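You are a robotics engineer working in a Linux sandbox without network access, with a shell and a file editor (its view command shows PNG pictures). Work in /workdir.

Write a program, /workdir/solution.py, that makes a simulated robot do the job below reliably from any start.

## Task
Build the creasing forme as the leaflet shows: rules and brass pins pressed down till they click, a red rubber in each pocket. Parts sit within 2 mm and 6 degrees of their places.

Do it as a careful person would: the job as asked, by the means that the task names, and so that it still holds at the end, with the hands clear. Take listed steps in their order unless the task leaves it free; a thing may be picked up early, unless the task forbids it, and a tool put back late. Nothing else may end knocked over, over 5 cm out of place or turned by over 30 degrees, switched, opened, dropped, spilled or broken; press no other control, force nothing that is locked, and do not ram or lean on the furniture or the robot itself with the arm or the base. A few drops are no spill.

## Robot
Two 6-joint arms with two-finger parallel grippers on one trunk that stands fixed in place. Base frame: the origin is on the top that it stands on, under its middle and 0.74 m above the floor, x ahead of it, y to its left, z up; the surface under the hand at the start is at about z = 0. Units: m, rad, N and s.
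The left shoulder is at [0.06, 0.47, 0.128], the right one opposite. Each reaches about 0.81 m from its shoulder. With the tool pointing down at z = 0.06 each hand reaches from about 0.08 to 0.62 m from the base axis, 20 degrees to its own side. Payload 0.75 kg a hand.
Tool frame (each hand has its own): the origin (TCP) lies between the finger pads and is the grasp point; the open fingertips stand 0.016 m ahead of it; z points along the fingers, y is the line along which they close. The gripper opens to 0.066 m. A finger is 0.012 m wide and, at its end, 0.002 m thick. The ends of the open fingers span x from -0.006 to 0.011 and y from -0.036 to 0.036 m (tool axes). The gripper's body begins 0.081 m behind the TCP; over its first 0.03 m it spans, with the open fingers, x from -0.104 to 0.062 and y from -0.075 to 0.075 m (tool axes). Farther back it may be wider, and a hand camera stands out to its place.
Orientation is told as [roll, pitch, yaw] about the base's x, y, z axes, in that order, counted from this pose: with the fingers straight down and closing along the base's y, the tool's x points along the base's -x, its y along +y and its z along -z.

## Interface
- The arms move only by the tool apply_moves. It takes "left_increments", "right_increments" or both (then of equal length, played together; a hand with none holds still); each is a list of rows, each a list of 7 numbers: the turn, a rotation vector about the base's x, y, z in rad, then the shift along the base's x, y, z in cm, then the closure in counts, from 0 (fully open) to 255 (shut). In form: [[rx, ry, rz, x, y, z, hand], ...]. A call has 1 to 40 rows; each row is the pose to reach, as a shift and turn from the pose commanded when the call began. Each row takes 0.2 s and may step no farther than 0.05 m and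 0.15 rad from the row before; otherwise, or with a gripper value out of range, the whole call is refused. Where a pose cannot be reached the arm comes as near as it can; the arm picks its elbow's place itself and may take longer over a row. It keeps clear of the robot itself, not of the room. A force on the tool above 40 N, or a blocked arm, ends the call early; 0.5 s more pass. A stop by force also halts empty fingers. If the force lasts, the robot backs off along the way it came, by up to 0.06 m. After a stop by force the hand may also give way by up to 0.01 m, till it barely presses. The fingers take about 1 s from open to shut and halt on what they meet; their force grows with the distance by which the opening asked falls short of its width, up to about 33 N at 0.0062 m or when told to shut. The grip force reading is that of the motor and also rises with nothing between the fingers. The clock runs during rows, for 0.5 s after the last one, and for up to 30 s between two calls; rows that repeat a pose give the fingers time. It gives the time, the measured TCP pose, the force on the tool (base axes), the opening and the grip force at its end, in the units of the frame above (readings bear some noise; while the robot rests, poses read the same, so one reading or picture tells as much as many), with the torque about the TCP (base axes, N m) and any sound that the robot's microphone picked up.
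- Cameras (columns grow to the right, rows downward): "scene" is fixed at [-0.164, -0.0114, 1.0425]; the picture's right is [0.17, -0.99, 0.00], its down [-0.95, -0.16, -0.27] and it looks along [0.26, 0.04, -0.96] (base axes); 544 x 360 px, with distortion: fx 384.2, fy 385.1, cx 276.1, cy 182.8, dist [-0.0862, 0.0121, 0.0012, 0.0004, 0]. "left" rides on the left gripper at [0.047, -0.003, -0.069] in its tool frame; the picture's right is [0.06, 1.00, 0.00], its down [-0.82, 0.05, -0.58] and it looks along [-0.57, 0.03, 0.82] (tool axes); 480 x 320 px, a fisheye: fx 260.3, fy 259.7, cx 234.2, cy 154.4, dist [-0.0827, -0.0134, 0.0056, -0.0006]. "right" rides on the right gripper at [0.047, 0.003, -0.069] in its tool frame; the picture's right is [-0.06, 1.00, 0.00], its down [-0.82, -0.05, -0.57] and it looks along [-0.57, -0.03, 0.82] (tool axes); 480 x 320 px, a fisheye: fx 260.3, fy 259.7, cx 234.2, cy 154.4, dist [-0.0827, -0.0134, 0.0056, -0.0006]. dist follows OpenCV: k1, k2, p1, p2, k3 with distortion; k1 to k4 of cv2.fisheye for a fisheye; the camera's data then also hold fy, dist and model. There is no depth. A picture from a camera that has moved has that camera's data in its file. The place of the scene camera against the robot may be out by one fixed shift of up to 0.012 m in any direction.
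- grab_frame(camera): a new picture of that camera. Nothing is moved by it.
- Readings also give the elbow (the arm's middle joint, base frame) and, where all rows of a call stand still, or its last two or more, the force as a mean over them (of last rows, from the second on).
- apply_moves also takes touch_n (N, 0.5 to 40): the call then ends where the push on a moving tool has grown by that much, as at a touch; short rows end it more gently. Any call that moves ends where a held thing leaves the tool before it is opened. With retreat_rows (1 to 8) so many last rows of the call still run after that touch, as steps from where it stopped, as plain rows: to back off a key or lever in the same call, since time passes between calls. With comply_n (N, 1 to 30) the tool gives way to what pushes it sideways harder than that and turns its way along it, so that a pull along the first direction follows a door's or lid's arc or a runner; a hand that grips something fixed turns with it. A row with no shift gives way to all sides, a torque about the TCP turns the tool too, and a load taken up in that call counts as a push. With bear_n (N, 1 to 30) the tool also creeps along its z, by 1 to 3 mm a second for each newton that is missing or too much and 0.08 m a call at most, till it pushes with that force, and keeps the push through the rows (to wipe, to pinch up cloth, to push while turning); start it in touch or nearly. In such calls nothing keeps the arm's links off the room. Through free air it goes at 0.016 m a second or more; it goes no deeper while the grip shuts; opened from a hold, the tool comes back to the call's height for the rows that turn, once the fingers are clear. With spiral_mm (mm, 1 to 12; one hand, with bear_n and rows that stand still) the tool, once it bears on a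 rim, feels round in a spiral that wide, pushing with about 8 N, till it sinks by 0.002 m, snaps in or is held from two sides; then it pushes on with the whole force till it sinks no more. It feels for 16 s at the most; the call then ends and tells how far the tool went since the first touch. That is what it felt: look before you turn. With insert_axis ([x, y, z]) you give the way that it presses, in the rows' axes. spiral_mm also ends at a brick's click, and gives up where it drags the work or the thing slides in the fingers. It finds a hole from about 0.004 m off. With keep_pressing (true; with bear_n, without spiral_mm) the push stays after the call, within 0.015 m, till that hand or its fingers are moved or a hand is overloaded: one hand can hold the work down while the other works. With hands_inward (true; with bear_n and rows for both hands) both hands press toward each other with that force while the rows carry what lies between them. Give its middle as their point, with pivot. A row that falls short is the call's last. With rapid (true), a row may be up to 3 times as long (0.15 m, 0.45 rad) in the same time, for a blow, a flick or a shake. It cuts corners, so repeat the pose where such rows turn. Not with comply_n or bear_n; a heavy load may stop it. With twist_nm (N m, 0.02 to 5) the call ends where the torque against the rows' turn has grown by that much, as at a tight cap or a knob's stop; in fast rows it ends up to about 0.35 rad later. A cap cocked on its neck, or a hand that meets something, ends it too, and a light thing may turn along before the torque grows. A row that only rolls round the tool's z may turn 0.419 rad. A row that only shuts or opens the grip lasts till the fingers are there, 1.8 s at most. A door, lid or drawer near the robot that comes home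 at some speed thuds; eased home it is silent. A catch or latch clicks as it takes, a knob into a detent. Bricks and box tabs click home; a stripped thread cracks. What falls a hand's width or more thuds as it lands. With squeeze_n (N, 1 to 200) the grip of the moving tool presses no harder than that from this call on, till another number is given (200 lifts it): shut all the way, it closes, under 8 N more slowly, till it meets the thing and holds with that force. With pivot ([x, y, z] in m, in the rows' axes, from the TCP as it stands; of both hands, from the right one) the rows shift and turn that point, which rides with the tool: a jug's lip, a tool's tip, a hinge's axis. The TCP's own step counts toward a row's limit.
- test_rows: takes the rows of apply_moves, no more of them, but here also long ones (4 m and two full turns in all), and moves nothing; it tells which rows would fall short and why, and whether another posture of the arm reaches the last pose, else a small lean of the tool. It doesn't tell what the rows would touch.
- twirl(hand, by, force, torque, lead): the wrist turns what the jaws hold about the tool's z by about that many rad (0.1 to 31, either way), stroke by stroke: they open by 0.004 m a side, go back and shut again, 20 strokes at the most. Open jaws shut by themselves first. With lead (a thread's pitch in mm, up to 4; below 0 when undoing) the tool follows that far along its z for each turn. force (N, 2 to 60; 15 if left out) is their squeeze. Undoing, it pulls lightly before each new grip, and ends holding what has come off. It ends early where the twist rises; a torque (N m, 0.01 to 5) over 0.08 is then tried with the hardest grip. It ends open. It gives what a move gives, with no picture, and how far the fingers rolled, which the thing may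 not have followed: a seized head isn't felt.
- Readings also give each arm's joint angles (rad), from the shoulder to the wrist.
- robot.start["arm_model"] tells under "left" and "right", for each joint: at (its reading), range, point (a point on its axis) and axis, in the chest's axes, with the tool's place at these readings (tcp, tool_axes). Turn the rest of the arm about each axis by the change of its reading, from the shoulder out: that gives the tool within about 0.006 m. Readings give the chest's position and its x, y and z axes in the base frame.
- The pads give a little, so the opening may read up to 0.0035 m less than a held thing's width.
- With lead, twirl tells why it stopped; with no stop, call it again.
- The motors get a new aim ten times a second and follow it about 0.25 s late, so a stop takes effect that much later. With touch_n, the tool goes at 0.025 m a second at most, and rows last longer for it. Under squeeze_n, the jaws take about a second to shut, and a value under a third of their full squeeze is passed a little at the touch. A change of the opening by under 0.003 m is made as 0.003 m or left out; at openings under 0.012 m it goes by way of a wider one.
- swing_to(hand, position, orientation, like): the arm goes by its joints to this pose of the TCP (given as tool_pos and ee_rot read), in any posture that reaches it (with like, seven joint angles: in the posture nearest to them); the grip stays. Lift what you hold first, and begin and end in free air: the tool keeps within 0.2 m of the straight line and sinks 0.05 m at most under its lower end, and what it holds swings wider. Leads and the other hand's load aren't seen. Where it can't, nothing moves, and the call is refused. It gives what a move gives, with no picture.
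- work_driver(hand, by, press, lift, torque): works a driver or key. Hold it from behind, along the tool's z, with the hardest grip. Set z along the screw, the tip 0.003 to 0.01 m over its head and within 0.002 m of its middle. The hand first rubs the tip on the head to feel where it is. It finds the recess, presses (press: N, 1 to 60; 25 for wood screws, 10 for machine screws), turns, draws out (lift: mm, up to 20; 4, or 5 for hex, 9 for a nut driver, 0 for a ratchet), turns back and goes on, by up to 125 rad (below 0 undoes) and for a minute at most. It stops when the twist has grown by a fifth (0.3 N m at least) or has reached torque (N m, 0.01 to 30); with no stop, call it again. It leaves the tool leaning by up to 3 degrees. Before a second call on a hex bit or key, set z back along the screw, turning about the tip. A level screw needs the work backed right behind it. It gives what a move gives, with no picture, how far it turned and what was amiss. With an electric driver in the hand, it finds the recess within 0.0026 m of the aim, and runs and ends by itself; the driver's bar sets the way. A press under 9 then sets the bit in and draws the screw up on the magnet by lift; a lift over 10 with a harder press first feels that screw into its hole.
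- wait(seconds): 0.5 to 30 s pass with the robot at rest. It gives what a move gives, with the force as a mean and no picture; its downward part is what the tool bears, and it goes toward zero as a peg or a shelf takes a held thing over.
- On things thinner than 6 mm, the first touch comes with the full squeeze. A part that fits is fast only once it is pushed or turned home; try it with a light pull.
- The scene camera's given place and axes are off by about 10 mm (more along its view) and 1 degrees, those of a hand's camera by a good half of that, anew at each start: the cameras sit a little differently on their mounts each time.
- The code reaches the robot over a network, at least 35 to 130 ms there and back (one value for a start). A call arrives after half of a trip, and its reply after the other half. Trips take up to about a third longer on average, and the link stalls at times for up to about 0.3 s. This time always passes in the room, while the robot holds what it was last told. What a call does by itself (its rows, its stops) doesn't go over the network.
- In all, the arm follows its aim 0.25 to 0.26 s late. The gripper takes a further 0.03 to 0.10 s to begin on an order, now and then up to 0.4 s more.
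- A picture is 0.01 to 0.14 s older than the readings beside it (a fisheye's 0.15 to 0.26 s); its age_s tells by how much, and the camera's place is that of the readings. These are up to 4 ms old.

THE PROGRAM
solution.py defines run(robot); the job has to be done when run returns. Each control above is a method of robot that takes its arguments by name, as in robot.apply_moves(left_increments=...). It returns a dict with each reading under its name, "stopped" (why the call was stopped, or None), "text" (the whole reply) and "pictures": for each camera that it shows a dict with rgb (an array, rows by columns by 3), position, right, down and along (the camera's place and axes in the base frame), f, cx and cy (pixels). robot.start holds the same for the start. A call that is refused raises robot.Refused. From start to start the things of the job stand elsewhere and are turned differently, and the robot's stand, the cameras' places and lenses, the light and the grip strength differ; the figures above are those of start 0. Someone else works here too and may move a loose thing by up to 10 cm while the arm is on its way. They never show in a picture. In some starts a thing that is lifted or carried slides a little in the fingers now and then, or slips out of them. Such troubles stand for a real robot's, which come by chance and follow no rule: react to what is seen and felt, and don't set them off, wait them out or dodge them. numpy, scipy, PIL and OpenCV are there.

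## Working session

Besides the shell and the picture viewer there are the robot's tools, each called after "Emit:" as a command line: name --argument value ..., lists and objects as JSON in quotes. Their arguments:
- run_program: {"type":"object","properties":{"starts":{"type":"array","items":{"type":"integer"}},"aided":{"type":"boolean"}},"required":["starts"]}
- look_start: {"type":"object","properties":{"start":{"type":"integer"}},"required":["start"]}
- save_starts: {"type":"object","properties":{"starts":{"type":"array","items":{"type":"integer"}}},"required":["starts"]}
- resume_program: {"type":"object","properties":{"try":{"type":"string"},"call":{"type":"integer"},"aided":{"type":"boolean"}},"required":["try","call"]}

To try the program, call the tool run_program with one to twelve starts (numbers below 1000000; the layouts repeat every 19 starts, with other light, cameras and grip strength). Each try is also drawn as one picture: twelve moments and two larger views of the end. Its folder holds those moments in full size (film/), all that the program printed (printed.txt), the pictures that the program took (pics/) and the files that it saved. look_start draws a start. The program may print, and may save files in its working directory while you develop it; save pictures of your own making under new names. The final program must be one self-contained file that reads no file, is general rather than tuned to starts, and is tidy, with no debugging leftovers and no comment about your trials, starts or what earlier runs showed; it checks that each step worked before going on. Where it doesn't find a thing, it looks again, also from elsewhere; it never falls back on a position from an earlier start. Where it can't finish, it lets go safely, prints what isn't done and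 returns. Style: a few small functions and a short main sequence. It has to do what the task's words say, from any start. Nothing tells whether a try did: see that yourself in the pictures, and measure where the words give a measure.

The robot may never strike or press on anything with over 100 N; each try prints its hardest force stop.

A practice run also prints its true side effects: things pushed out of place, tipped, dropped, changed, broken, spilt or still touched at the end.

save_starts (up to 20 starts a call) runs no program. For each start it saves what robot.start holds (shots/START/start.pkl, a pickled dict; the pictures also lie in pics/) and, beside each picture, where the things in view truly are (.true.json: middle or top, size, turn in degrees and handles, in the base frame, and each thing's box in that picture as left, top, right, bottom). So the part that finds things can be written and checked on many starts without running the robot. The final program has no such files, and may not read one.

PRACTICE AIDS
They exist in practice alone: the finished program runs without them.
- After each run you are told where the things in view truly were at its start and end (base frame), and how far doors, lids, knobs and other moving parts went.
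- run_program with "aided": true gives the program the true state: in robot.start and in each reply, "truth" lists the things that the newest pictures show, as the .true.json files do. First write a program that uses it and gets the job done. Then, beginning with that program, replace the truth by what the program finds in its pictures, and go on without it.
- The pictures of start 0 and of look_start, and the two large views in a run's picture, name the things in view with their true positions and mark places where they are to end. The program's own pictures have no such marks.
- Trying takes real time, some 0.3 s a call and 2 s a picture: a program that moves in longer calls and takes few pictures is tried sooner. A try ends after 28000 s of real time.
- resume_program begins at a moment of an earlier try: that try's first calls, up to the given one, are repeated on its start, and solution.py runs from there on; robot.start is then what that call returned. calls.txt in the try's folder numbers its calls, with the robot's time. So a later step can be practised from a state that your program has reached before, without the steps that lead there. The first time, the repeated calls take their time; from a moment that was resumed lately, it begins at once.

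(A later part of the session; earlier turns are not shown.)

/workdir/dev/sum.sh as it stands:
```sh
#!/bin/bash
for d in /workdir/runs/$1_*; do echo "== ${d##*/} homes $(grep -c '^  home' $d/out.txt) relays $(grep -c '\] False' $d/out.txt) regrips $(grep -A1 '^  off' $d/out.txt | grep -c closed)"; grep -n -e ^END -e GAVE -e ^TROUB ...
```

Emit:
run_program --starts '[217,226,212,380,384,386,387,389,391,392,393,398]' --aided true

```text
start 217: the program ran to its end; ended at 1589 s after 1552 calls; force stops 0; side effects: none; picture: runs/033_start217/film.png
truly, at the start (base frame, m): ejection rubber middle [-0.002, -0.167, 0.009], turned -61.0 degrees; ejection rubber middle [0.017, -0.253, 0.009], turned -126.0 degrees; ejection rubber middle [0.003, -0.297, 0.009], turned -104.0 degrees; ejection rubber middle [0.124, -0.249, 0.009], turned -115.0 degrees; long creasing rule middle [0.203, 0.369, 0.022], turned -64.0 degrees; long creasing rule middle [0.218, 0.336, 0.022], turned -64.0 degrees; long creasing rule middle [0.234, 0.304, 0.022], turned -64.0 degrees; long creasing rule middle [0.249, 0.271, 0.022], turned -64.0 degrees; medium creasing rule middle [0.235, -0.243, 0.022], turned -121.0 degrees; medium creasing rule middle [0.266, -0.262, 0.022], turned -121.0 degrees; medium creasing rule middle [0.297, -0.28, 0.022], turned -121.0 degrees; medium creasing rule middle [0.328, -0.298, 0.022], turned -121.0 degrees; short creasing rule middle [0.197, -0.307, 0.022], turned -121.0 degrees; short creasing rule middle [0.228, -0.325, 0.022], turned -121.0 degrees; short creasing rule middle [0.259, -0.344, 0.022], turned -121.0 degrees; short creasing rule middle [0.29, -0.362, 0.022], turned -121.0 degrees
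truly, at the end (base frame, m): ejection rubber middle [0.175, 0.03, 0.021], turned -90.0 degrees; ejection rubber middle [0.175, -0.02, 0.021], turned 90.0 degrees; ejection rubber middle [0.175, -0.07, 0.021], turned 90.0 degrees; ejection rubber middle [0.175, 0.08, 0.021], turned -90.0 degrees; long creasing rule middle [0.175, 0.11, 0.017], turned -90.0 degrees; long creasing rule middle [0.175, -0.05, 0.017], turned -90.0 degrees; long creasing rule middle [0.175, 0.01, 0.017], turned -90.0 degrees; long creasing rule middle [0.175, 0.05, 0.017], turned -90.0 degrees; medium creasing rule middle [0.26, 0.08, 0.017], turned -90.0 degrees; medium creasing rule middle [0.222, 0.08, 0.017], turned -90.0 degrees; medium creasing rule middle [0.128, -0.02, 0.017], turned -90.0 degrees; medium creasing rule middle [0.09, -0.02, 0.017], turned -90.0 degrees; short creasing rule middle [0.222, -0.07, 0.017], turned -90.0 degrees; brass lay pin middle [0.106, -0.082, 0.022], turned -38.0 degrees; brass lay pin middle [0.121, -0.079, 0.022], turned 179.0 degrees; short rule holder middle [0.266, -0.3, 0.009], turned -121.0 degrees

start 226: the program ran to its end; ended at 1335 s after 1249 calls; force stops 0; side effects: none; picture: runs/033_start226/film.png
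truly, at the start (base frame, m): ejection rubber middle [0.022, -0.178, 0.009], turned -93.0 degrees; ejection rubber middle [-0.001, -0.224, 0.009], turned -92.0 degrees; ejection rubber middle [0.041, -0.32, 0.009], turned -92.0 degrees; ejection rubber middle [0.127, -0.348, 0.009], turned -127.0 degrees; long creasing rule middle [0.116, 0.317, 0.022], turned -99.0 degrees; long creasing rule middle [0.111, 0.281, 0.022], turned -99.0 degrees; long creasing rule middle [0.105, 0.245, 0.022], turned -99.0 degrees; long creasing rule middle [0.1, 0.21, 0.022], turned -99.0 degrees; medium creasing rule middle [0.207, -0.252, 0.022], turned -63.0 degrees; medium creasing rule middle [0.239, -0.236, 0.022], turned -63.0 degrees; medium creasing rule middle [0.271, -0.219, 0.022], turned -63.0 degrees; medium creasing rule middle [0.303, -0.203, 0.022], turned -63.0 degrees; short creasing rule middle [0.24, -0.318, 0.022], turned -63.0 degrees; short creasing rule middle [0.272, -0.302, 0.022], turned -63.0 degrees; short creasing rule middle [0.304, -0.286, 0.022], turned -63.0 degrees; short creasing rule middle [0.336, -0.269, 0.022], turned -63.0 degrees
truly, at the end (base frame, m): ejection rubber middle [0.175, -0.07, 0.021], turned 90.0 degrees; ejection rubber middle [0.175, -0.02, 0.021], turned 90.0 degrees; ejection rubber middle [0.175, 0.03, 0.021], turned -91.0 degrees; ejection rubber middle [0.175, 0.08, 0.021], turned 90.0 degrees; long creasing rule middle [0.175, 0.11, 0.017], turned -90.0 degrees; long creasing rule middle [0.175, -0.05, 0.017], turned -90.0 degrees; long creasing rule middle [0.175, 0.01, 0.017], turned -90.0 degrees; long creasing rule middle [0.175, 0.05, 0.017], turned -90.0 degrees; medium creasing rule middle [0.09, -0.02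, 0.017], turned -90.0 degrees; medium creasing rule middle [0.26, 0.08, 0.017], turned -90.0 degrees; medium creasing rule middle [0.222, 0.08, 0.017], turned -90.0 degrees; medium creasing rule middle [0.128, -0.02, 0.017], turned 90.0 degrees; short creasing rule middle [0.128, 0.03, 0.017], turned -90.0 degrees; short creasing rule middle [0.128, -0.07, 0.017], turned -90.0 degrees; short creasing rule middle [0.222, 0.03, 0.017], turned -90.0 degrees; short creasing rule middle [0.222, -0.07, 0.017], turned -90.0 degrees

start 212: the program ran to its end; ended at 1198 s after 1178 calls; force stops 0; side effects: none; picture: runs/033_start212/film.png
truly, at the start (base frame, m): ejection rubber middle [0.346, 0.154, 0.009], turned 109.0 degrees; ejection rubber middle [0.243, 0.319, 0.009], turned 96.0 degrees; ejection rubber middle [0.293, 0.278, 0.009], turned 122.0 degrees; ejection rubber middle [0.185, 0.473, 0.009], turned 59.0 degrees; long creasing rule middle [0.105, -0.283, 0.022], turned 58.0 degrees; long creasing rule middle [0.125, -0.252, 0.022], turned 58.0 degrees; long creasing rule middle [0.144, -0.222, 0.022], turned 58.0 degrees; long creasing rule middle [0.163, -0.192, 0.022], turned 58.0 degrees; medium creasing rule middle [0.095, 0.236, 0.022], turned 85.0 degrees; medium creasing rule middle [0.059, 0.239, 0.022], turned 85.0 degrees; medium creasing rule middle [0.023, 0.243, 0.022], turned 85.0 degrees; medium creasing rule middle [-0.013, 0.246, 0.022], turned 85.0 degrees; short creasing rule middle [0.101, 0.31, 0.022], turned 85.0 degrees; short creasing rule middle [0.066, 0.313, 0.022], turned 85.0 degrees; short creasing rule middle [0.03, 0.316, 0.022], turned 85.0 degrees; short creasing rule middle [-0.006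, 0.32, 0.022], turned 85.0 degrees
truly, at the end (base frame, m): ejection rubber middle [0.175, 0.12, 0.021], turned 90.0 degrees; ejection rubber middle [0.175, 0.02, 0.021], turned 90.0 degrees; ejection rubber middle [0.175, 0.07, 0.021], turned 90.0 degrees; ejection rubber middle [0.175, -0.03, 0.021], turned 90.0 degrees; long creasing rule middle [0.175, 0.04, 0.017], turned -90.0 degrees; long creasing rule middle [0.175, 0.1, 0.017], turned -90.0 degrees; long creasing rule middle [0.175, 0.0, 0.017], turned -90.0 degrees; long creasing rule middle [0.175, -0.06, 0.017], turned -90.0 degrees; medium creasing rule middle [0.09, -0.03, 0.017], turned 90.0 degrees; medium creasing rule middle [0.26, 0.07, 0.017], turned 90.0 degrees; medium creasing rule middle [0.222, 0.07, 0.017], turned 90.0 degrees; medium creasing rule middle [0.128, -0.03, 0.017], turned 90.0 degrees; short creasing rule middle [0.128, 0.02, 0.017], turned 90.0 degrees; short creasing rule middle [0.128, 0.12, 0.017], turned -90.0 degrees; brass lay pin middle [0.157, 0.159, 0.017], turned 75.0 degrees; tea tube middle [0.27, -0.761, 0.027], turned 88.0 degrees

start 380: the program ran to its end; ended at 1685 s after 1394 calls; force stops 0; side effects: none; picture: runs/033_start380/film.png
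truly, at the start (base frame, m): ejection rubber middle [0.04, -0.094, 0.009], turned -118.0 degrees; ejection rubber middle [0.039, -0.155, 0.009], turned -115.0 degrees; ejection rubber middle [-0.01, -0.278, 0.009], turned -51.0 degrees; ejection rubber middle [-0.005, -0.334, 0.009], turned -84.0 degrees; long creasing rule middle [0.297, 0.363, 0.022], turned -99.0 degrees; long creasing rule middle [0.292, 0.327, 0.022], turned -99.0 degrees; long creasing rule middle [0.286, 0.291, 0.022], turned -99.0 degrees; long creasing rule middle [0.281, 0.256, 0.022], turned -99.0 degrees; medium creasing rule middle [0.209, -0.238, 0.022], turned -108.0 degrees; medium creasing rule middle [0.243, -0.25, 0.022], turned -108.0 degrees; medium creasing rule middle [0.277, -0.261, 0.022], turned -108.0 degrees; medium creasing rule middle [0.312, -0.272, 0.022], turned -108.0 degrees; short creasing rule middle [0.186, -0.309, 0.022], turned -108.0 degrees; short creasing rule middle [0.22, -0.32, 0.022], turned -108.0 degrees; short creasing rule middle [0.254, -0.331, 0.022], turned -108.0 degrees; short creasing rule middle [0.289, -0.342, 0.022], turned -108.0 degrees
truly, at the end (base frame, m): ejection rubber middle [0.175, -0.07, 0.021], turned 90.0 degrees; ejection rubber middle [0.175, 0.08, 0.021], turned -90.0 degrees; ejection rubber middle [0.175, 0.03, 0.021], turned -90.0 degrees; ejection rubber middle [0.175, -0.02, 0.021], turned 90.0 degrees; long creasing rule middle [0.175, -0.05, 0.017], turned -90.0 degrees; long creasing rule middle [0.175, 0.01, 0.017], turned -90.0 degrees; long creasing rule middle [0.175, 0.11, 0.017], turned -90.0 degrees; long creasing rule middle [0.175, 0.05, 0.017], turned -90.0 degrees; medium creasing rule middle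 [0.09, -0.02, 0.017], turned -90.0 degrees; medium creasing rule middle [0.26, 0.08, 0.017], turned -90.0 degrees; medium creasing rule middle [0.222, 0.08, 0.017], turned -90.0 degrees; short creasing rule middle [0.222, -0.07, 0.017], turned -90.0 degrees; short creasing rule middle [0.222, 0.03, 0.017], turned -90.0 degrees; short creasing rule middle [0.128, -0.07, 0.017], turned -90.0 degrees; brass lay pin middle [0.087, 0.095, 0.017], turned -152.0 degrees; brass lay pin middle [0.087, -0.09, 0.018], turned 177.0 degrees

start 384: the program ran to its end; ended at 1460 s after 1425 calls; force stops 0; side effects: none; picture: runs/033_start384/film.png
truly, at the start (base frame, m): ejection rubber middle [0.033, -0.192, 0.009], turned -88.0 degrees; ejection rubber middle [0.018, -0.126, 0.009], turned -62.0 degrees; ejection rubber middle [-0.014, -0.268, 0.009], turned -74.0 degrees; ejection rubber middle [0.039, -0.286, 0.009], turned -104.0 degrees; long creasing rule middle [0.291, 0.296, 0.022], turned -87.0 degrees; long creasing rule middle [0.293, 0.26, 0.022], turned -87.0 degrees; long creasing rule middle [0.295, 0.224, 0.022], turned -87.0 degrees; long creasing rule middle [0.297, 0.188, 0.022], turned -87.0 degrees; medium creasing rule middle [0.176, -0.223, 0.022], turned -119.0 degrees; medium creasing rule middle [0.207, -0.24, 0.022], turned -119.0 degrees; medium creasing rule middle [0.239, -0.258, 0.022], turned -119.0 degrees; medium creasing rule middle [0.27, -0.275, 0.022], turned -119.0 degrees; short creasing rule middle [0.14, -0.288, 0.022], turned -119.0 degrees; short creasing rule middle [0.171, -0.305, 0.022], turned -119.0 degrees; short creasing rule middle [0.203, -0.322, 0.022], turned -119.0 degrees; short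 creasing rule middle [0.234, -0.34, 0.022], turned -119.0 degrees
truly, at the end (base frame, m): ejection rubber middle [0.175, 0.03, 0.021], turned 90.0 degrees; ejection rubber middle [0.175, 0.08, 0.021], turned -90.0 degrees; ejection rubber middle [0.175, -0.07, 0.021], turned 90.0 degrees; ejection rubber middle [0.175, -0.02, 0.021], turned 90.0 degrees; long creasing rule middle [0.175, -0.05, 0.017], turned -90.0 degrees; long creasing rule middle [0.175, 0.01, 0.017], turned 90.0 degrees; long creasing rule middle [0.175, 0.11, 0.017], turned 90.0 degrees; long creasing rule middle [0.175, 0.05, 0.017], turned 90.0 degrees; medium creasing rule middle [0.128, -0.02, 0.017], turned -90.0 degrees; medium creasing rule middle [0.222, 0.08, 0.017], turned -90.0 degrees; medium creasing rule middle [0.26, 0.08, 0.017], turned -90.0 degrees; medium creasing rule middle [0.09, -0.02, 0.017], turned -90.0 degrees; short creasing rule middle [0.128, 0.03, 0.017], turned -90.0 degrees; short creasing rule middle [0.222, 0.03, 0.017], turned -90.0 degrees; short creasing rule middle [0.128, -0.07, 0.017], turned -90.0 degrees; short creasing rule middle [0.222, -0.07, 0.017], turned -90.0 degrees

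start 386: the program ran to its end; ended at 1517 s after 1602 calls; force stops 0; side effects: none; picture: runs/033_start386/film.png
truly, at the start (base frame, m): ejection rubber middle [0.067, -0.202, 0.009], turned -47.0 degrees; ejection rubber middle [0.097, -0.158, 0.009], turned -113.0 degrees; ejection rubber middle [0.008, -0.242, 0.009], turned -37.0 degrees; ejection rubber middle [0.093, -0.26, 0.009], turned -103.0 degrees; long creasing rule middle [0.222, 0.39, 0.022], turned -76.0 degrees; long creasing rule middle [0.231, 0.355, 0.022], turned -76.0 degrees; long creasing rule middle [0.239, 0.32, 0.022], turned -76.0 degrees; long creasing rule middle [0.248, 0.285, 0.022], turned -76.0 degrees; medium creasing rule middle [0.211, -0.226, 0.022], turned -105.0 degrees; medium creasing rule middle [0.245, -0.235, 0.022], turned -105.0 degrees; medium creasing rule middle [0.28, -0.245, 0.022], turned -105.0 degrees; medium creasing rule middle [0.315, -0.254, 0.022], turned -105.0 degrees; short creasing rule middle [0.191, -0.298, 0.022], turned -105.0 degrees; short creasing rule middle [0.226, -0.307, 0.022], turned -105.0 degrees; short creasing rule middle [0.261, -0.316, 0.022], turned -105.0 degrees; short creasing rule middle [0.296, -0.326, 0.022], turned -105.0 degrees
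truly, at the end (base frame, m): ejection rubber middle [0.175, -0.02, 0.021], turned -90.0 degrees; ejection rubber middle [0.175, 0.03, 0.021], turned 90.0 degrees; ejection rubber middle [0.175, -0.07, 0.021], turned -90.0 degrees; ejection rubber middle [0.175, 0.08, 0.021], turned -90.0 degrees; long creasing rule middle [0.175, -0.05, 0.017], turned -90.0 degrees; long creasing rule middle [0.175, 0.01, 0.017], turned -90.0 degrees; long creasing rule middle [0.175, 0.05, 0.017], turned -90.0 degrees; long creasing rule middle [0.175, 0.11, 0.017], turned -90.0 degrees; medium creasing rule middle [0.222, 0.08, 0.017], turned -90.0 degrees; medium creasing rule middle [0.26, 0.08, 0.017], turned -90.0 degrees; medium creasing rule middle [0.09, -0.02, 0.017], turned -90.0 degrees; medium creasing rule middle [0.128, -0.02, 0.017], turned 90.0 degrees; short creasing rule middle [0.222, 0.03, 0.017], turned -90.0 degrees; short creasing rule middle [0.222, -0.07, 0.017], turned -90.0 degrees; short creasing rule middle [0.128, -0.07, 0.017], turned -90.0 degrees; short creasing rule middle [0.128, 0.03, 0.017], turned -90.0 degrees

start 387: the program ran to its end; ended at 1283 s after 1227 calls; force stops 0; side effects: none; picture: runs/033_start387/film.png
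truly, at the start (base frame, m): ejection rubber middle [0.068, -0.207, 0.009], turned -115.0 degrees; ejection rubber middle [0.007, -0.247, 0.009], turned -66.0 degrees; ejection rubber middle [0.019, -0.319, 0.009], turned -107.0 degrees; ejection rubber middle [0.136, -0.281, 0.009], turned -110.0 degrees; long creasing rule middle [0.265, 0.387, 0.022], turned -76.0 degrees; long creasing rule middle [0.273, 0.352, 0.022], turned -76.0 degrees; long creasing rule middle [0.282, 0.317, 0.022], turned -76.0 degrees; long creasing rule middle [0.291, 0.282, 0.022], turned -76.0 degrees; medium creasing rule middle [0.196, -0.257, 0.022], turned -88.0 degrees; medium creasing rule middle [0.232, -0.256, 0.022], turned -88.0 degrees; medium creasing rule middle [0.268, -0.254, 0.022], turned -88.0 degrees; medium creasing rule middle [0.304, -0.253, 0.022], turned -88.0 degrees; short creasing rule middle [0.199, -0.331, 0.022], turned -88.0 degrees; short creasing rule middle [0.235, -0.33, 0.022], turned -88.0 degrees; short creasing rule middle [0.271, -0.328, 0.022], turned -88.0 degrees; short creasing rule middle [0.307, -0.327, 0.022], turned -88.0 degrees
truly, at the end (base frame, m): ejection rubber middle [0.175, 0.03, 0.021], turned 90.0 degrees; ejection rubber middle [0.175, -0.02, 0.021], turned -90.0 degrees; ejection rubber middle [0.175, -0.07, 0.021], turned -90.0 degrees; ejection rubber middle [0.175, 0.08, 0.021], turned -89.0 degrees; long creasing rule middle [0.175, -0.05, 0.017], turned -90.0 degrees; long creasing rule middle [0.175, 0.01, 0.017], turned -90.0 degrees; long creasing rule middle [0.175, 0.05, 0.017], turned -90.0 degrees; long creasing rule middle [0.175, 0.11, 0.017], turned 90.0 degrees; medium creasing rule middle [0.26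, 0.08, 0.017], turned -90.0 degrees; medium creasing rule middle [0.09, -0.02, 0.017], turned -90.0 degrees; medium creasing rule middle [0.222, 0.08, 0.017], turned -90.0 degrees; medium creasing rule middle [0.128, -0.02, 0.017], turned -90.0 degrees; short creasing rule middle [0.128, 0.03, 0.017], turned -90.0 degrees; short creasing rule middle [0.128, -0.07, 0.017], turned -90.0 degrees; short creasing rule middle [0.222, -0.07, 0.017], turned -90.0 degrees; short creasing rule middle [0.222, 0.03, 0.017], turned -90.0 degrees

start 389: the program ran to its end; ended at 1306 s after 1233 calls; force stops 0; side effects: none; picture: runs/033_start389/film.png
truly, at the start (base frame, m): ejection rubber middle [0.01, -0.209, 0.009], turned -45.0 degrees; ejection rubber middle [0.002, -0.273, 0.009], turned -115.0 degrees; ejection rubber middle [0.082, -0.282, 0.009], turned -68.0 degrees; ejection rubber middle [0.067, -0.353, 0.009], turned -113.0 degrees; long creasing rule middle [0.29, 0.354, 0.022], turned -116.0 degrees; long creasing rule middle [0.275, 0.322, 0.022], turned -116.0 degrees; long creasing rule middle [0.259, 0.289, 0.022], turned -116.0 degrees; long creasing rule middle [0.244, 0.257, 0.022], turned -116.0 degrees; medium creasing rule middle [0.154, -0.224, 0.022], turned -98.0 degrees; medium creasing rule middle [0.19, -0.229, 0.022], turned -98.0 degrees; medium creasing rule middle [0.226, -0.234, 0.022], turned -98.0 degrees; medium creasing rule middle [0.261, -0.239, 0.022], turned -98.0 degrees; short creasing rule middle [0.144, -0.297, 0.022], turned -98.0 degrees; short creasing rule middle [0.18, -0.302, 0.022], turned -98.0 degrees; short creasing rule middle [0.216, -0.307, 0.022], turned -98.0 degrees; short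 creasing rule middle [0.251, -0.312, 0.022], turned -98.0 degrees
truly, at the end (base frame, m): ejection rubber middle [0.175, 0.03, 0.021], turned -89.0 degrees; ejection rubber middle [0.175, -0.07, 0.021], turned 90.0 degrees; ejection rubber middle [0.175, 0.08, 0.021], turned -90.0 degrees; ejection rubber middle [0.175, -0.02, 0.021], turned 90.0 degrees; long creasing rule middle [0.175, -0.05, 0.017], turned -90.0 degrees; long creasing rule middle [0.175, 0.01, 0.017], turned -90.0 degrees; long creasing rule middle [0.175, 0.05, 0.017], turned -90.0 degrees; long creasing rule middle [0.175, 0.11, 0.017], turned -90.0 degrees; medium creasing rule middle [0.26, 0.08, 0.017], turned -90.0 degrees; medium creasing rule middle [0.222, 0.08, 0.017], turned -90.0 degrees; medium creasing rule middle [0.09, -0.02, 0.017], turned -90.0 degrees; medium creasing rule middle [0.128, -0.02, 0.017], turned -90.0 degrees; short creasing rule middle [0.128, 0.03, 0.017], turned -90.0 degrees; short creasing rule middle [0.222, 0.03, 0.017], turned -90.0 degrees; short creasing rule middle [0.128, -0.07, 0.017], turned -90.0 degrees; short creasing rule middle [0.222, -0.07, 0.017], turned -90.0 degrees

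start 391: the program ran to its end; ended at 1368 s after 1308 calls; force stops 0; side effects: none; picture: runs/033_start391/film.png
truly, at the start (base frame, m): ejection rubber middle [0.101, -0.204, 0.009], turned -60.0 degrees; ejection rubber middle [0.159, -0.235, 0.009], turned -128.0 degrees; ejection rubber middle [0.135, -0.281, 0.009], turned -47.0 degrees; ejection rubber middle [0.075, -0.255, 0.009], turned -57.0 degrees; long creasing rule middle [0.249, 0.337, 0.022], turned -50.0 degrees; long creasing rule middle [0.272, 0.31, 0.022], turned -50.0 degrees; long creasing rule middle [0.295, 0.282, 0.022], turned -50.0 degrees; long creasing rule middle [0.318, 0.255, 0.022], turned -50.0 degrees; medium creasing rule middle [0.24, -0.216, 0.022], turned -92.0 degrees; medium creasing rule middle [0.276, -0.217, 0.022], turned -92.0 degrees; medium creasing rule middle [0.312, -0.218, 0.022], turned -92.0 degrees; medium creasing rule middle [0.348, -0.219, 0.022], turned -92.0 degrees; short creasing rule middle [0.237, -0.289, 0.022], turned -92.0 degrees; short creasing rule middle [0.273, -0.291, 0.022], turned -92.0 degrees; short creasing rule middle [0.309, -0.292, 0.022], turned -92.0 degrees; short creasing rule middle [0.345, -0.293, 0.022], turned -92.0 degrees
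truly, at the end (base frame, m): ejection rubber middle [0.175, -0.02, 0.021], turned -90.0 degrees; ejection rubber middle [0.175, 0.08, 0.021], turned -90.0 degrees; ejection rubber middle [0.175, 0.03, 0.021], turned -90.0 degrees; ejection rubber middle [0.175, -0.07, 0.021], turned -90.0 degrees; long creasing rule middle [0.175, -0.05, 0.017], turned -90.0 degrees; long creasing rule middle [0.175, 0.01, 0.017], turned -90.0 degrees; long creasing rule middle [0.175, 0.05, 0.017], turned -90.0 degrees; long creasing rule middle [0.175, 0.11, 0.017], turned 90.0 degrees; medium creasing rule middle [0.26, 0.08, 0.017], turned -90.0 degrees; medium creasing rule middle [0.09, -0.02, 0.017], turned -90.0 degrees; medium creasing rule middle [0.222, 0.08, 0.017], turned -90.0 degrees; medium creasing rule middle [0.128, -0.02, 0.017], turned -90.0 degrees; short creasing rule middle [0.222, 0.03, 0.017], turned -90.0 degrees; short creasing rule middle [0.222, -0.07, 0.017], turned -90.0 degrees; short creasing rule middle [0.128, 0.03, 0.017], turned 90.0 degrees; short creasing rule middle [0.128, -0.07, 0.017], turned 90.0 degrees

start 392: the program ran to its end; ended at 1162 s after 1161 calls; force stops 0; side effects: none; picture: runs/033_start392/film.png
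truly, at the start (base frame, m): ejection rubber middle [0.163, 0.119, 0.009], turned 95.0 degrees; ejection rubber middle [0.346, 0.098, 0.009], turned 52.0 degrees; ejection rubber middle [0.252, 0.139, 0.009], turned 140.0 degrees; ejection rubber middle [0.318, 0.321, 0.009], turned 100.0 degrees; long creasing rule middle [0.206, -0.371, 0.022], turned 98.0 degrees; long creasing rule middle [0.201, -0.335, 0.022], turned 98.0 degrees; long creasing rule middle [0.196, -0.3, 0.022], turned 98.0 degrees; long creasing rule middle [0.191, -0.264, 0.022], turned 98.0 degrees; medium creasing rule middle [0.194, 0.255, 0.022], turned 108.0 degrees; medium creasing rule middle [0.16, 0.244, 0.022], turned 108.0 degrees; medium creasing rule middle [0.126, 0.233, 0.022], turned 108.0 degrees; medium creasing rule middle [0.091, 0.222, 0.022], turned 108.0 degrees; short creasing rule middle [0.172, 0.326, 0.022], turned 108.0 degrees; short creasing rule middle [0.138, 0.315, 0.022], turned 108.0 degrees; short creasing rule middle [0.103, 0.304, 0.022], turned 108.0 degrees; short creasing rule middle [0.069, 0.293, 0.022], turned 108.0 degrees
truly, at the end (base frame, m): ejection rubber middle [0.175, -0.13, 0.021], turned 90.0 degrees; ejection rubber middle [0.175, -0.03, 0.021], turned 90.0 degrees; ejection rubber middle [0.175, -0.08, 0.021], turned 90.0 degrees; ejection rubber middle [0.175, 0.02, 0.021], turned 90.0 degrees; long creasing rule middle [0.175, -0.06, 0.017], turned 90.0 degrees; long creasing rule middle [0.175, 0.0, 0.017], turned 90.0 degrees; long creasing rule middle [0.175, -0.1, 0.017], turned 90.0 degrees; long creasing rule middle [0.175, -0.16, 0.017], turned 90.0 degrees; medium creasing rule middle [0.09, -0.13, 0.017], turned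 90.0 degrees; medium creasing rule middle [0.222, -0.03, 0.017], turned 90.0 degrees; medium creasing rule middle [0.26, -0.03, 0.017], turned 90.0 degrees; medium creasing rule middle [0.128, -0.13, 0.017], turned 90.0 degrees; short creasing rule middle [0.222, -0.08, 0.017], turned 90.0 degrees; short creasing rule middle [0.128, 0.02, 0.017], turned 90.0 degrees; short creasing rule middle [0.222, 0.02, 0.017], turned 90.0 degrees; short creasing rule middle [0.128, -0.08, 0.017], turned 90.0 degrees

start 393: the program ran to its end; ended at 1384 s after 1465 calls; force stops 0; side effects: none; picture: runs/033_start393/film.png
truly, at the start (base frame, m): ejection rubber middle [0.317, 0.09, 0.009], turned 63.0 degrees; ejection rubber middle [0.257, 0.16, 0.009], turned 99.0 degrees; ejection rubber middle [0.345, 0.254, 0.009], turned 75.0 degrees; ejection rubber middle [0.274, 0.218, 0.009], turned 123.0 degrees; long creasing rule middle [0.199, -0.356, 0.022], turned 59.0 degrees; long creasing rule middle [0.218, -0.325, 0.022], turned 59.0 degrees; long creasing rule middle [0.236, -0.294, 0.022], turned 59.0 degrees; long creasing rule middle [0.255, -0.263, 0.022], turned 59.0 degrees; medium creasing rule middle [0.16, 0.164, 0.022], turned 97.0 degrees; medium creasing rule middle [0.124, 0.16, 0.022], turned 97.0 degrees; medium creasing rule middle [0.088, 0.156, 0.022], turned 97.0 degrees; medium creasing rule middle [0.053, 0.151, 0.022], turned 97.0 degrees; short creasing rule middle [0.151, 0.238, 0.022], turned 97.0 degrees; short creasing rule middle [0.115, 0.234, 0.022], turned 97.0 degrees; short creasing rule middle [0.079, 0.229, 0.022], turned 97.0 degrees; short creasing rule middle [0.044, 0.225, 0.022], turned 97.0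 degrees
truly, at the end (base frame, m): ejection rubber middle [0.175, 0.02, 0.021], turned 90.0 degrees; ejection rubber middle [0.175, -0.03, 0.021], turned 90.0 degrees; ejection rubber middle [0.175, -0.08, 0.021], turned 90.0 degrees; ejection rubber middle [0.175, -0.13, 0.021], turned 90.0 degrees; long creasing rule middle [0.175, 0.0, 0.017], turned 90.0 degrees; long creasing rule middle [0.175, -0.06, 0.017], turned 90.0 degrees; long creasing rule middle [0.175, -0.1, 0.017], turned 90.0 degrees; long creasing rule middle [0.175, -0.16, 0.017], turned 90.0 degrees; medium creasing rule middle [0.09, -0.13, 0.017], turned 90.0 degrees; medium creasing rule middle [0.26, -0.03, 0.017], turned 90.0 degrees; medium creasing rule middle [0.222, -0.03, 0.017], turned 90.0 degrees; medium creasing rule middle [0.128, -0.13, 0.017], turned 90.0 degrees; short creasing rule middle [0.128, 0.02, 0.017], turned 90.0 degrees; short creasing rule middle [0.222, -0.08, 0.017], turned 90.0 degrees; short creasing rule middle [0.128, -0.08, 0.017], turned 90.0 degrees; brass lay pin middle [0.263, -0.145, 0.017], turned 85.0 degrees

start 398: the program ran to its end; ended at 1484 s after 1448 calls; force stops 0; side effects: none; picture: runs/033_start398/film.png
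truly, at the start (base frame, m): ejection rubber middle [0.016, -0.107, 0.009], turned -78.0 degrees; ejection rubber middle [0.135, -0.274, 0.009], turned -93.0 degrees; ejection rubber middle [0.133, -0.324, 0.009], turned -87.0 degrees; ejection rubber middle [0.091, -0.267, 0.009], turned -89.0 degrees; long creasing rule middle [0.149, 0.318, 0.022], turned -95.0 degrees; long creasing rule middle [0.146, 0.282, 0.022], turned -95.0 degrees; long creasing rule middle [0.143, 0.247, 0.022], turned -95.0 degrees; long creasing rule middle [0.14, 0.211, 0.022], turned -95.0 degrees; medium creasing rule middle [0.208, -0.27, 0.022], turned -86.0 degrees; medium creasing rule middle [0.244, -0.268, 0.022], turned -86.0 degrees; medium creasing rule middle [0.28, -0.265, 0.022], turned -86.0 degrees; medium creasing rule middle [0.316, -0.262, 0.022], turned -86.0 degrees; short creasing rule middle [0.214, -0.344, 0.022], turned -86.0 degrees; short creasing rule middle [0.25, -0.341, 0.022], turned -86.0 degrees; short creasing rule middle [0.286, -0.339, 0.022], turned -86.0 degrees; short creasing rule middle [0.321, -0.336, 0.022], turned -86.0 degrees
truly, at the end (base frame, m): ejection rubber middle [0.175, -0.07, 0.021], turned -90.0 degrees; ejection rubber middle [0.175, 0.03, 0.021], turned -90.0 degrees; ejection rubber middle [0.175, 0.08, 0.021], turned -90.0 degrees; ejection rubber middle [0.175, -0.02, 0.021], turned -90.0 degrees; long creasing rule middle [0.175, -0.05, 0.017], turned -90.0 degrees; long creasing rule middle [0.175, 0.01, 0.017], turned -90.0 degrees; long creasing rule middle [0.175, 0.05, 0.017], turned -90.0 degrees; long creasing rule middle [0.175, 0.11, 0.017], turned -90.0 degrees; medium creasing rule middle [0.09,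 -0.02, 0.017], turned -90.0 degrees; medium creasing rule middle [0.26, 0.08, 0.017], turned -90.0 degrees; medium creasing rule middle [0.222, 0.08, 0.017], turned -90.0 degrees; medium creasing rule middle [0.128, -0.02, 0.017], turned 90.0 degrees; short creasing rule middle [0.222, 0.03, 0.017], turned -90.0 degrees; short creasing rule middle [0.128, -0.07, 0.017], turned -90.0 degrees; short creasing rule middle [0.128, 0.03, 0.017], turned -90.0 degrees; short creasing rule middle [0.222, -0.07, 0.017], turned -90.0 degrees
```

```bash
cd /workdir; sed -i 's/cut -c1-${2:-190}/sed "s, ej:.*,," | cut -c1-${2:-150}/' dev/sum.sh; dev/sum.sh 033 150 6; python3 dev/ent.py 033
```

```text
== 033_start212 homes 4 relays 3 regrips 0
950:END []
== 033_start217 homes 5 relays 5 regrips 0
881:LOST? 0.0  (array([ 0.1 , -0.09,  0.05]), [([0.137, 0.326, 0.022], -64.0, 0, [0.01, 0.033]), ([0.156, 0.286, 0.022], -64.0, 0, [0.01, 0.033])])
882:TROUBLE Starting afresh: the brass pin was not gripped.
909:TROUBLE Starting afresh: the brass pin was not gripped.
1038:LOST? 0.0  (array([ 0.1 , -0.09,  0.05]), [([0.106, -0.082, 0.022], -38.0, 90, [0.016, 0.029])])
1039:TROUBLE Starting afresh: the brass pin was not gripped.
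1058:TROUBLE Starting afresh: the brass pin was not gripped.
== 033_start226 homes 5 relays 1 regrips 0
1002:END []
== 033_start380 homes 3 relays 0 regrips 0
634:TROUBLE Starting afresh: the rubber was not seen.
668:    * 878.7 right hand out of reach, approached as far as the arm can: row 16 (row 16: the arm would meet the robot's body; short by 0.015 m and 0
702:    * 931.5 right hand out of reach, approached as far as the arm can: row 16 (row 16: the arm would meet the robot's body; short by 0.013 m and 0
741:    * 1000.8 right hand out of reach, approached as far as the arm can: row 16 (row 16: the arm would meet the robot's body; short by 0.01 m and 0
744:TROUBLE Starting afresh: the rubber was not found.
746:    * 1055.0 right hand out of reach, approached as far as the arm can: row 16 (row 16: the arm would meet the robot's body; short by 0.009 m and 
== 033_start384 homes 6 relays 0 regrips 0
895:    * 1159.5 left hand out of reach, approached as far as the arm can: row 1 (row 1: the arm would meet the robot's body; short by 0.004 m and 0.0
1140:END []
== 033_start386 homes 4 relays 0 regrips 0
178:    * 222.3 stopped in row 1 (left hand): the held thing left the tool; the commanded pose is now the measured one
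180:LOST? 0.0  (array([0.25, 0.28, 0.1 ]), [([0.175, -0.05, 0.017], -90.0, 0, [0.005, 0.028]), ([0.175, 0.01, 0.017], -90.0, 0, [0.005, 0.028]), ([0.1
181:TROUBLE Starting afresh: stopped in row 1 (left hand): the held thing left the tool; the commanded pose is now the measured one.
1262:END []
== 033_start387 homes 5 relays 0 regrips 0
977:END []
== 033_start389 homes 4 relays 0 regrips 0
76:    * 122.2 stopped in row 6 (left hand): the held thing left the tool; the commanded pose is now the measured one
78:LOST? 0.0  (array([0.27, 0.29, 0.1 ]), [([0.175, -0.05, 0.017], -90.0, 0, [0.005, 0.028]), ([0.275, 0.322, 0.022], -116.0, 0, [0.01, 0.033]), ([0.2
79:TROUBLE Starting afresh: stopped in row 6 (left hand): the held thing left the tool; the commanded pose is now the measured one.
379:  GAVE UP at [-70.  47.]
979:END []
== 033_start391 homes 6 relays 0 regrips 0
725:TROUBLE Starting afresh: the rubber was not seen.
767:TROUBLE Starting afresh: the rubber was not found.
1020:END []
== 033_start392 homes 4 relays 3 regrips 0
929:END []
== 033_start393 homes 3 relays 2 regrips 0
1135:END []
== 033_start398 homes 3 relays 1 regrips 0
1151:END []
('brass pin', 'even') {'nosink': 2, 'other': 1, 'OK': 2}
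('brass pin', 'first') {'OK': 35, 'nopush': 2, 'nosink': 4, 'slid': 1}
('brass pin', 'odd') {'nosink': 3, 'OK': 4, 'nopush': 1, 'slid': 1}
('long rule', 'even') {'OK': 1}
('long rule', 'first') {'OK': 42, 'nosink': 2, 'slid': 5}
('long rule', 'odd') {'OK': 6, 'slid': 1}
('medium rule', 'even') {'slid': 6, 'OK': 1, 'nopush': 1, 'nosink': 4}
('medium rule', 'first') {'nosink': 4, 'OK': 37, 'slid': 12}
('medium rule', 'odd') {'OK': 14, 'slid': 9, 'nosink': 3, 'nopush': 1}
('rubber', 'first') {'OK': 48, 'nopush': 2, 'nosink': 2}
('rubber', 'odd') {'OK': 4}
('short rule', 'even') {'nosink': 2, 'OK': 4, 'slid': 2}
('short rule', 'first') {'OK': 37, 'nosink': 10, 'slid': 2}
('short rule', 'odd') {'OK': 8, 'nosink': 7, 'slid': 1}
```

```bash
cd /workdir; awk '/^brass pin/{c++} c>=1' runs/033_start217/out.txt | grep -v '^      sight' | sed 's/brass  //' | cut -c1-110 | head -90
```

```text
brass pin [('left', 2.2, 20, array([119.,  18.]))] False 536.5
  closed brass pin [-0.1  -0.07 -0.21 -0.97  0.04  0.57] opening 0.0086
  hold 0.458 1.0 -1.0 -
  tamp [ 0.17  0.24 -0.58  0.3  -0.54 -0.29] [0.206, -0.108, 0.029] y-38 t2 [0.017, 0.04] dz20.6
  off [ 0.    1.31  0.   -2.12  0.   -0.09]
  hold 0.384 2.0 8.0 [0.207, -0.108, 0.052] y-37 t2 [0.04, 0.064] dz20.3
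  enter 0 2 [0. 1.] q2 1.35 miss
    stage [ 0.   -2.46 -1.31] low 0.0 [0.193, -0.107, 0.028] y-37 t16 [0.016, 0.041] dz19.2
    stage [ 0.   -0.8  -3.46] low 0.0 [0.195, -0.107, 0.026] y-37 t17 [0.013, 0.039] dz19.1
    stage [ 0.   -0.2  -3.91] low 0.0 [0.193, -0.108, 0.025] y-37 t6 [0.013, 0.037] dz20.4
      push 1.5 high 8.4 [-2.1, 4.5, 6.8]  [0.193, -0.108, 0.025] y-37 t6 [0.013, 0.037] dz20.4
      push 3.1 high 7.8 [6.0, -23.4, -2.8]  [0.193, -0.108, 0.025] y-36 t8 [0.013, 0.037] dz18.8
      push 3.1 high 7.1 [0.9, -1.3, 4.9]  [0.192, -0.108, 0.025] y-36 t9 [0.012, 0.037] dz18.6
      push 5.3 high 7.1 [-2.9, 9.9, 4.0]  [0.193, -0.108, 0.025] y-36 t8 [0.012, 0.037] dz19.1
      push 8.5 high 7.1 [-1.5, 6.3, 4.9]  [0.193, -0.108, 0.025] y-36 t8 [0.012, 0.037] dz18.8
  pushed 8.5 left 7.1  [0.193, -0.108, 0.025] y-36 t8 [0.012, 0.037] dz18.8
  placed 0  [0.193, -0.108, 0.025] y-36 t4 [0.013, 0.037] dz61.5
checkpoint 1091
brass pin [('right', 0.0, 0, array([100., -88.]))] True 1018.5
  closed brass pin [-0.11 -0.09 -0.18  0.18 -0.32  1.41] opening 0.0084
  hold 0.264 -2.4 -23.5 [0.101, -0.088, 0.074] y-19 t2 [0.062, 0.086] dz10.7
  tamp [ 0.3   0.1  -0.08 -0.11  1.08 -3.3 ] -
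  off [ 0.   23.69  0.    0.79  0.   -2.51]
  closed brass pin [-0.16  0.57  0.39 -0.27 -0.04  0.57] opening 0.0
  failed the brass pin was not gripped
LOST? 0.0  (array([ 0.1 , -0.09,  0.05]), [([0.137, 0.326, 0.022], -64.0, 0, [0.01, 0.033]), ([0.156, 0.286, 0
TROUBLE Starting afresh: the brass pin was not gripped.
checkpoint 1121
  home 0 right
      push 1.5 high 11.6 [-1.5, -12.7, -0.6]  [0.101, -0.077, 0.022] y-4 t90 [0.016, 0.028] dz33.8
      push 1.5 high 7.6 [0.0, 1.8, 5.7]  [0.101, -0.077, 0.022] y-4 t90 [0.016, 0.028] dz30.3
      push 1.5 high 3.9 [0.0, 4.0, 5.4]  [0.101, -0.077, 0.022] y-4 t90 [0.016, 0.028] dz26.2
      push 5.5 high 0.1 [-0.8, -4.6, 3.4]  [0.101, -0.077, 0.022] y-4 t90 [0.016, 0.028] dz22.4
      push 5.5 high -3.6 [1.0, 2.3, 5.4]  [0.101, -0.077, 0.022] y-4 t90 [0.016, 0.028] dz18.7
      push 8.7 high -2.9 [0.4, 9.3, -5.0]  [0.101, -0.077, 0.022] y-4 t90 [0.016, 0.028] dz19.5
      push 13.2 high -3.9 [0.8, 13.2, -2.3]  [0.101, -0.077, 0.022] y-4 t90 [0.016, 0.028] dz18.5
      push 13.2 high -6.1 [1.2, 10.4, -0.8]  [0.101, -0.077, 0.022] y-4 t90 [0.016, 0.028] dz16.3
  pushed 13.2 left -6.1  [0.101, -0.077, 0.022] y-4 t90 [0.016, 0.028] dz16.3
brass pin [('right', 0.0, 0, array([100., -88.]))] True 1113.8
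  closed brass pin [ 0.24 -0.14  0.04 -0.64 -1.36 -0.09] opening 0.0
  failed the brass pin was not gripped
TROUBLE Starting afresh: the brass pin was not gripped.
checkpoint 1156
brass pin [('left', 2.5, 20, array([119.,  18.]))] False 1063.1
  closed brass pin [-0.08 -0.32  0.1   0.05 -0.67 -0.09] opening 0.0086
  hold 0.442 2.2 5.0 -
  tamp [ 0.43  0.25 -0.01  1.1   0.35 -0.68] -
  off [ 0.   -4.43  0.   -1.78  0.   -0.8 ]
  hold 0.356 -0.8 2.0 -
  enter 0 2 [0. 1.] q2 1.33 miss
    stage [ 0.   -1.37 -1.42] low 0.0 -
    stage [ 0.   -0.78 -3.25] low 0.0 -
    stage [ 0.   -0.29 -5.31] low 0.0 -
      push 1.5 high 6.9 [-1.9, 5.9, 2.4]  -
      push 3.1 high 7.1 [4.0, -24.5, -3.9]  -
      push 5.3 high 6.4 [-2.1, 13.3, 4.1]  -
      push 8.5 high 6.1 [0.8, -3.8, 7.4]  -
  pushed 8.5 left 6.1  -
  placed 0  -
checkpoint 1195
brass pin [('right', 0.0, 0, array([100., -88.]))] True 1131.7
  closed brass pin [-0.01 -0.15 -0.19  1.17  0.33 -0.71] opening 0.0086
  hold 0.23 7.0 11.0 [0.104, -0.087, 0.072] y-19 t1 [0.06, 0.083] dz12.1
  tamp [-0.16  0.92 -0.09 -1.86  0.53 -3.59] [0.096, -0.094, 0.029] y-19 t9 [0.017, 0.041] dz12.8
  off [ 0.   -9.93  0.   -4.83  0.   -5.49]
  closed brass pin [-0.12 -0.73  0.09 -0.62 -0.27  0.18] opening 0.0086
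  hold 0.316 -0.6 9.5 [0.099, -0.09, 0.052] y-19 t2 [0.041, 0.064] dz19.4
  enter 0 2 [0.   0.77] q2 1.97 miss
    stage [ 0.   -2.11 -1.25] low 0.0 [0.085, -0.09, 0.027] y-21 t23 [0.014, 0.041] dz20.6
    stage [ 0.   -0.46 -3.04] low 0.0 [0.083, -0.091, 0.026] y-22 t24 [0.012, 0.039] dz19.8
    stage [ 0.    0.58 -1.38] low 0.0 [0.086, -0.091, 0.027] y-21 t10 [0.014, 0.039] dz19.7
      push 1.5 high 10.6 [-0.3, 15.4, -2.0]  [0.086, -0.091, 0.027] y-21 t10 [0.014, 0.039] dz19.7
      push 3.1 high 11.6 [0.6, 12.0, 0.4]  [0.086, -0.091, 0.027] y-21 t11 [0.014, 0.04] dz20.0
      push 5.3 high 11.7 [-0.5, 12.9, 0.0]  [0.086, -0.091, 0.027] y-21 t11 [0.014, 0.04] dz19.9
      push 8.5 high 10.6 [-0.5, 12.1, 2.8]  [0.085, -0.091, 0.026] y-21 t11 [0.014, 0.039] dz20.0
  pushed 8.5 left 10.6  [0.085, -0.091, 0.026] y-21 t11 [0.014, 0.039] dz20.0
  failed the brass pin does not go down
  hold 0.259 -2.6 -10.0 [0.1, -0.092, 0.063] y-21 t11 [0.05, 0.075] dz19.9
  tamp [ 0.78  0.18  0.12  1.67 -0.35 -0.51] [0.102, -0.089, 0.029] y-20 t0 [0.017, 0.04] dz18.0
  off [ 0.    1.41  0.    2.42  0.   -0.68]
  hold 0.284 2.2 11.0 [0.099, -0.09, 0.051] y-20 t1 [0.04, 0.063] dz19.0
  enter 1 2 [0.   0.77] q2 1.97 miss
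    stage [ 0.   -1.29 -0.2 ] low 0.0 [0.085, -0.091, 0.027] y-22 t23 [0.014, 0.04] dz19.1
    stage [ 0.   -0.62  0.52] low 1.2 [0.085, -0.091, 0.027] y-22 t24 [0.013, 0.04] dz18.8
    stage [ 0.   -0.01 -2.53] low 2.5 [0.084, -0.091, 0.026] y-21 t22 [0.012, 0.039] dz18.0
    stage [ 0.    0.66 -1.16] low 2.5 [0.086, -0.091, 0.027] y-21 t9 [0.014, 0.039] dz17.0
  failed the corner does not sink into the seat
  hold 0.267 -2.0 -8.5 [0.101, -0.091, 0.064] y-20 t10 [0.052, 0.077] dz18.1
  tamp [ 0.4   0.14 -0.73  0.65 -1.13 -0.76] [0.102, -0.09, 0.029] y-20 t0 [0.017, 0.04] dz16.7
  off [ 0.   -0.95  0.    2.45  0.   -2.17]
```

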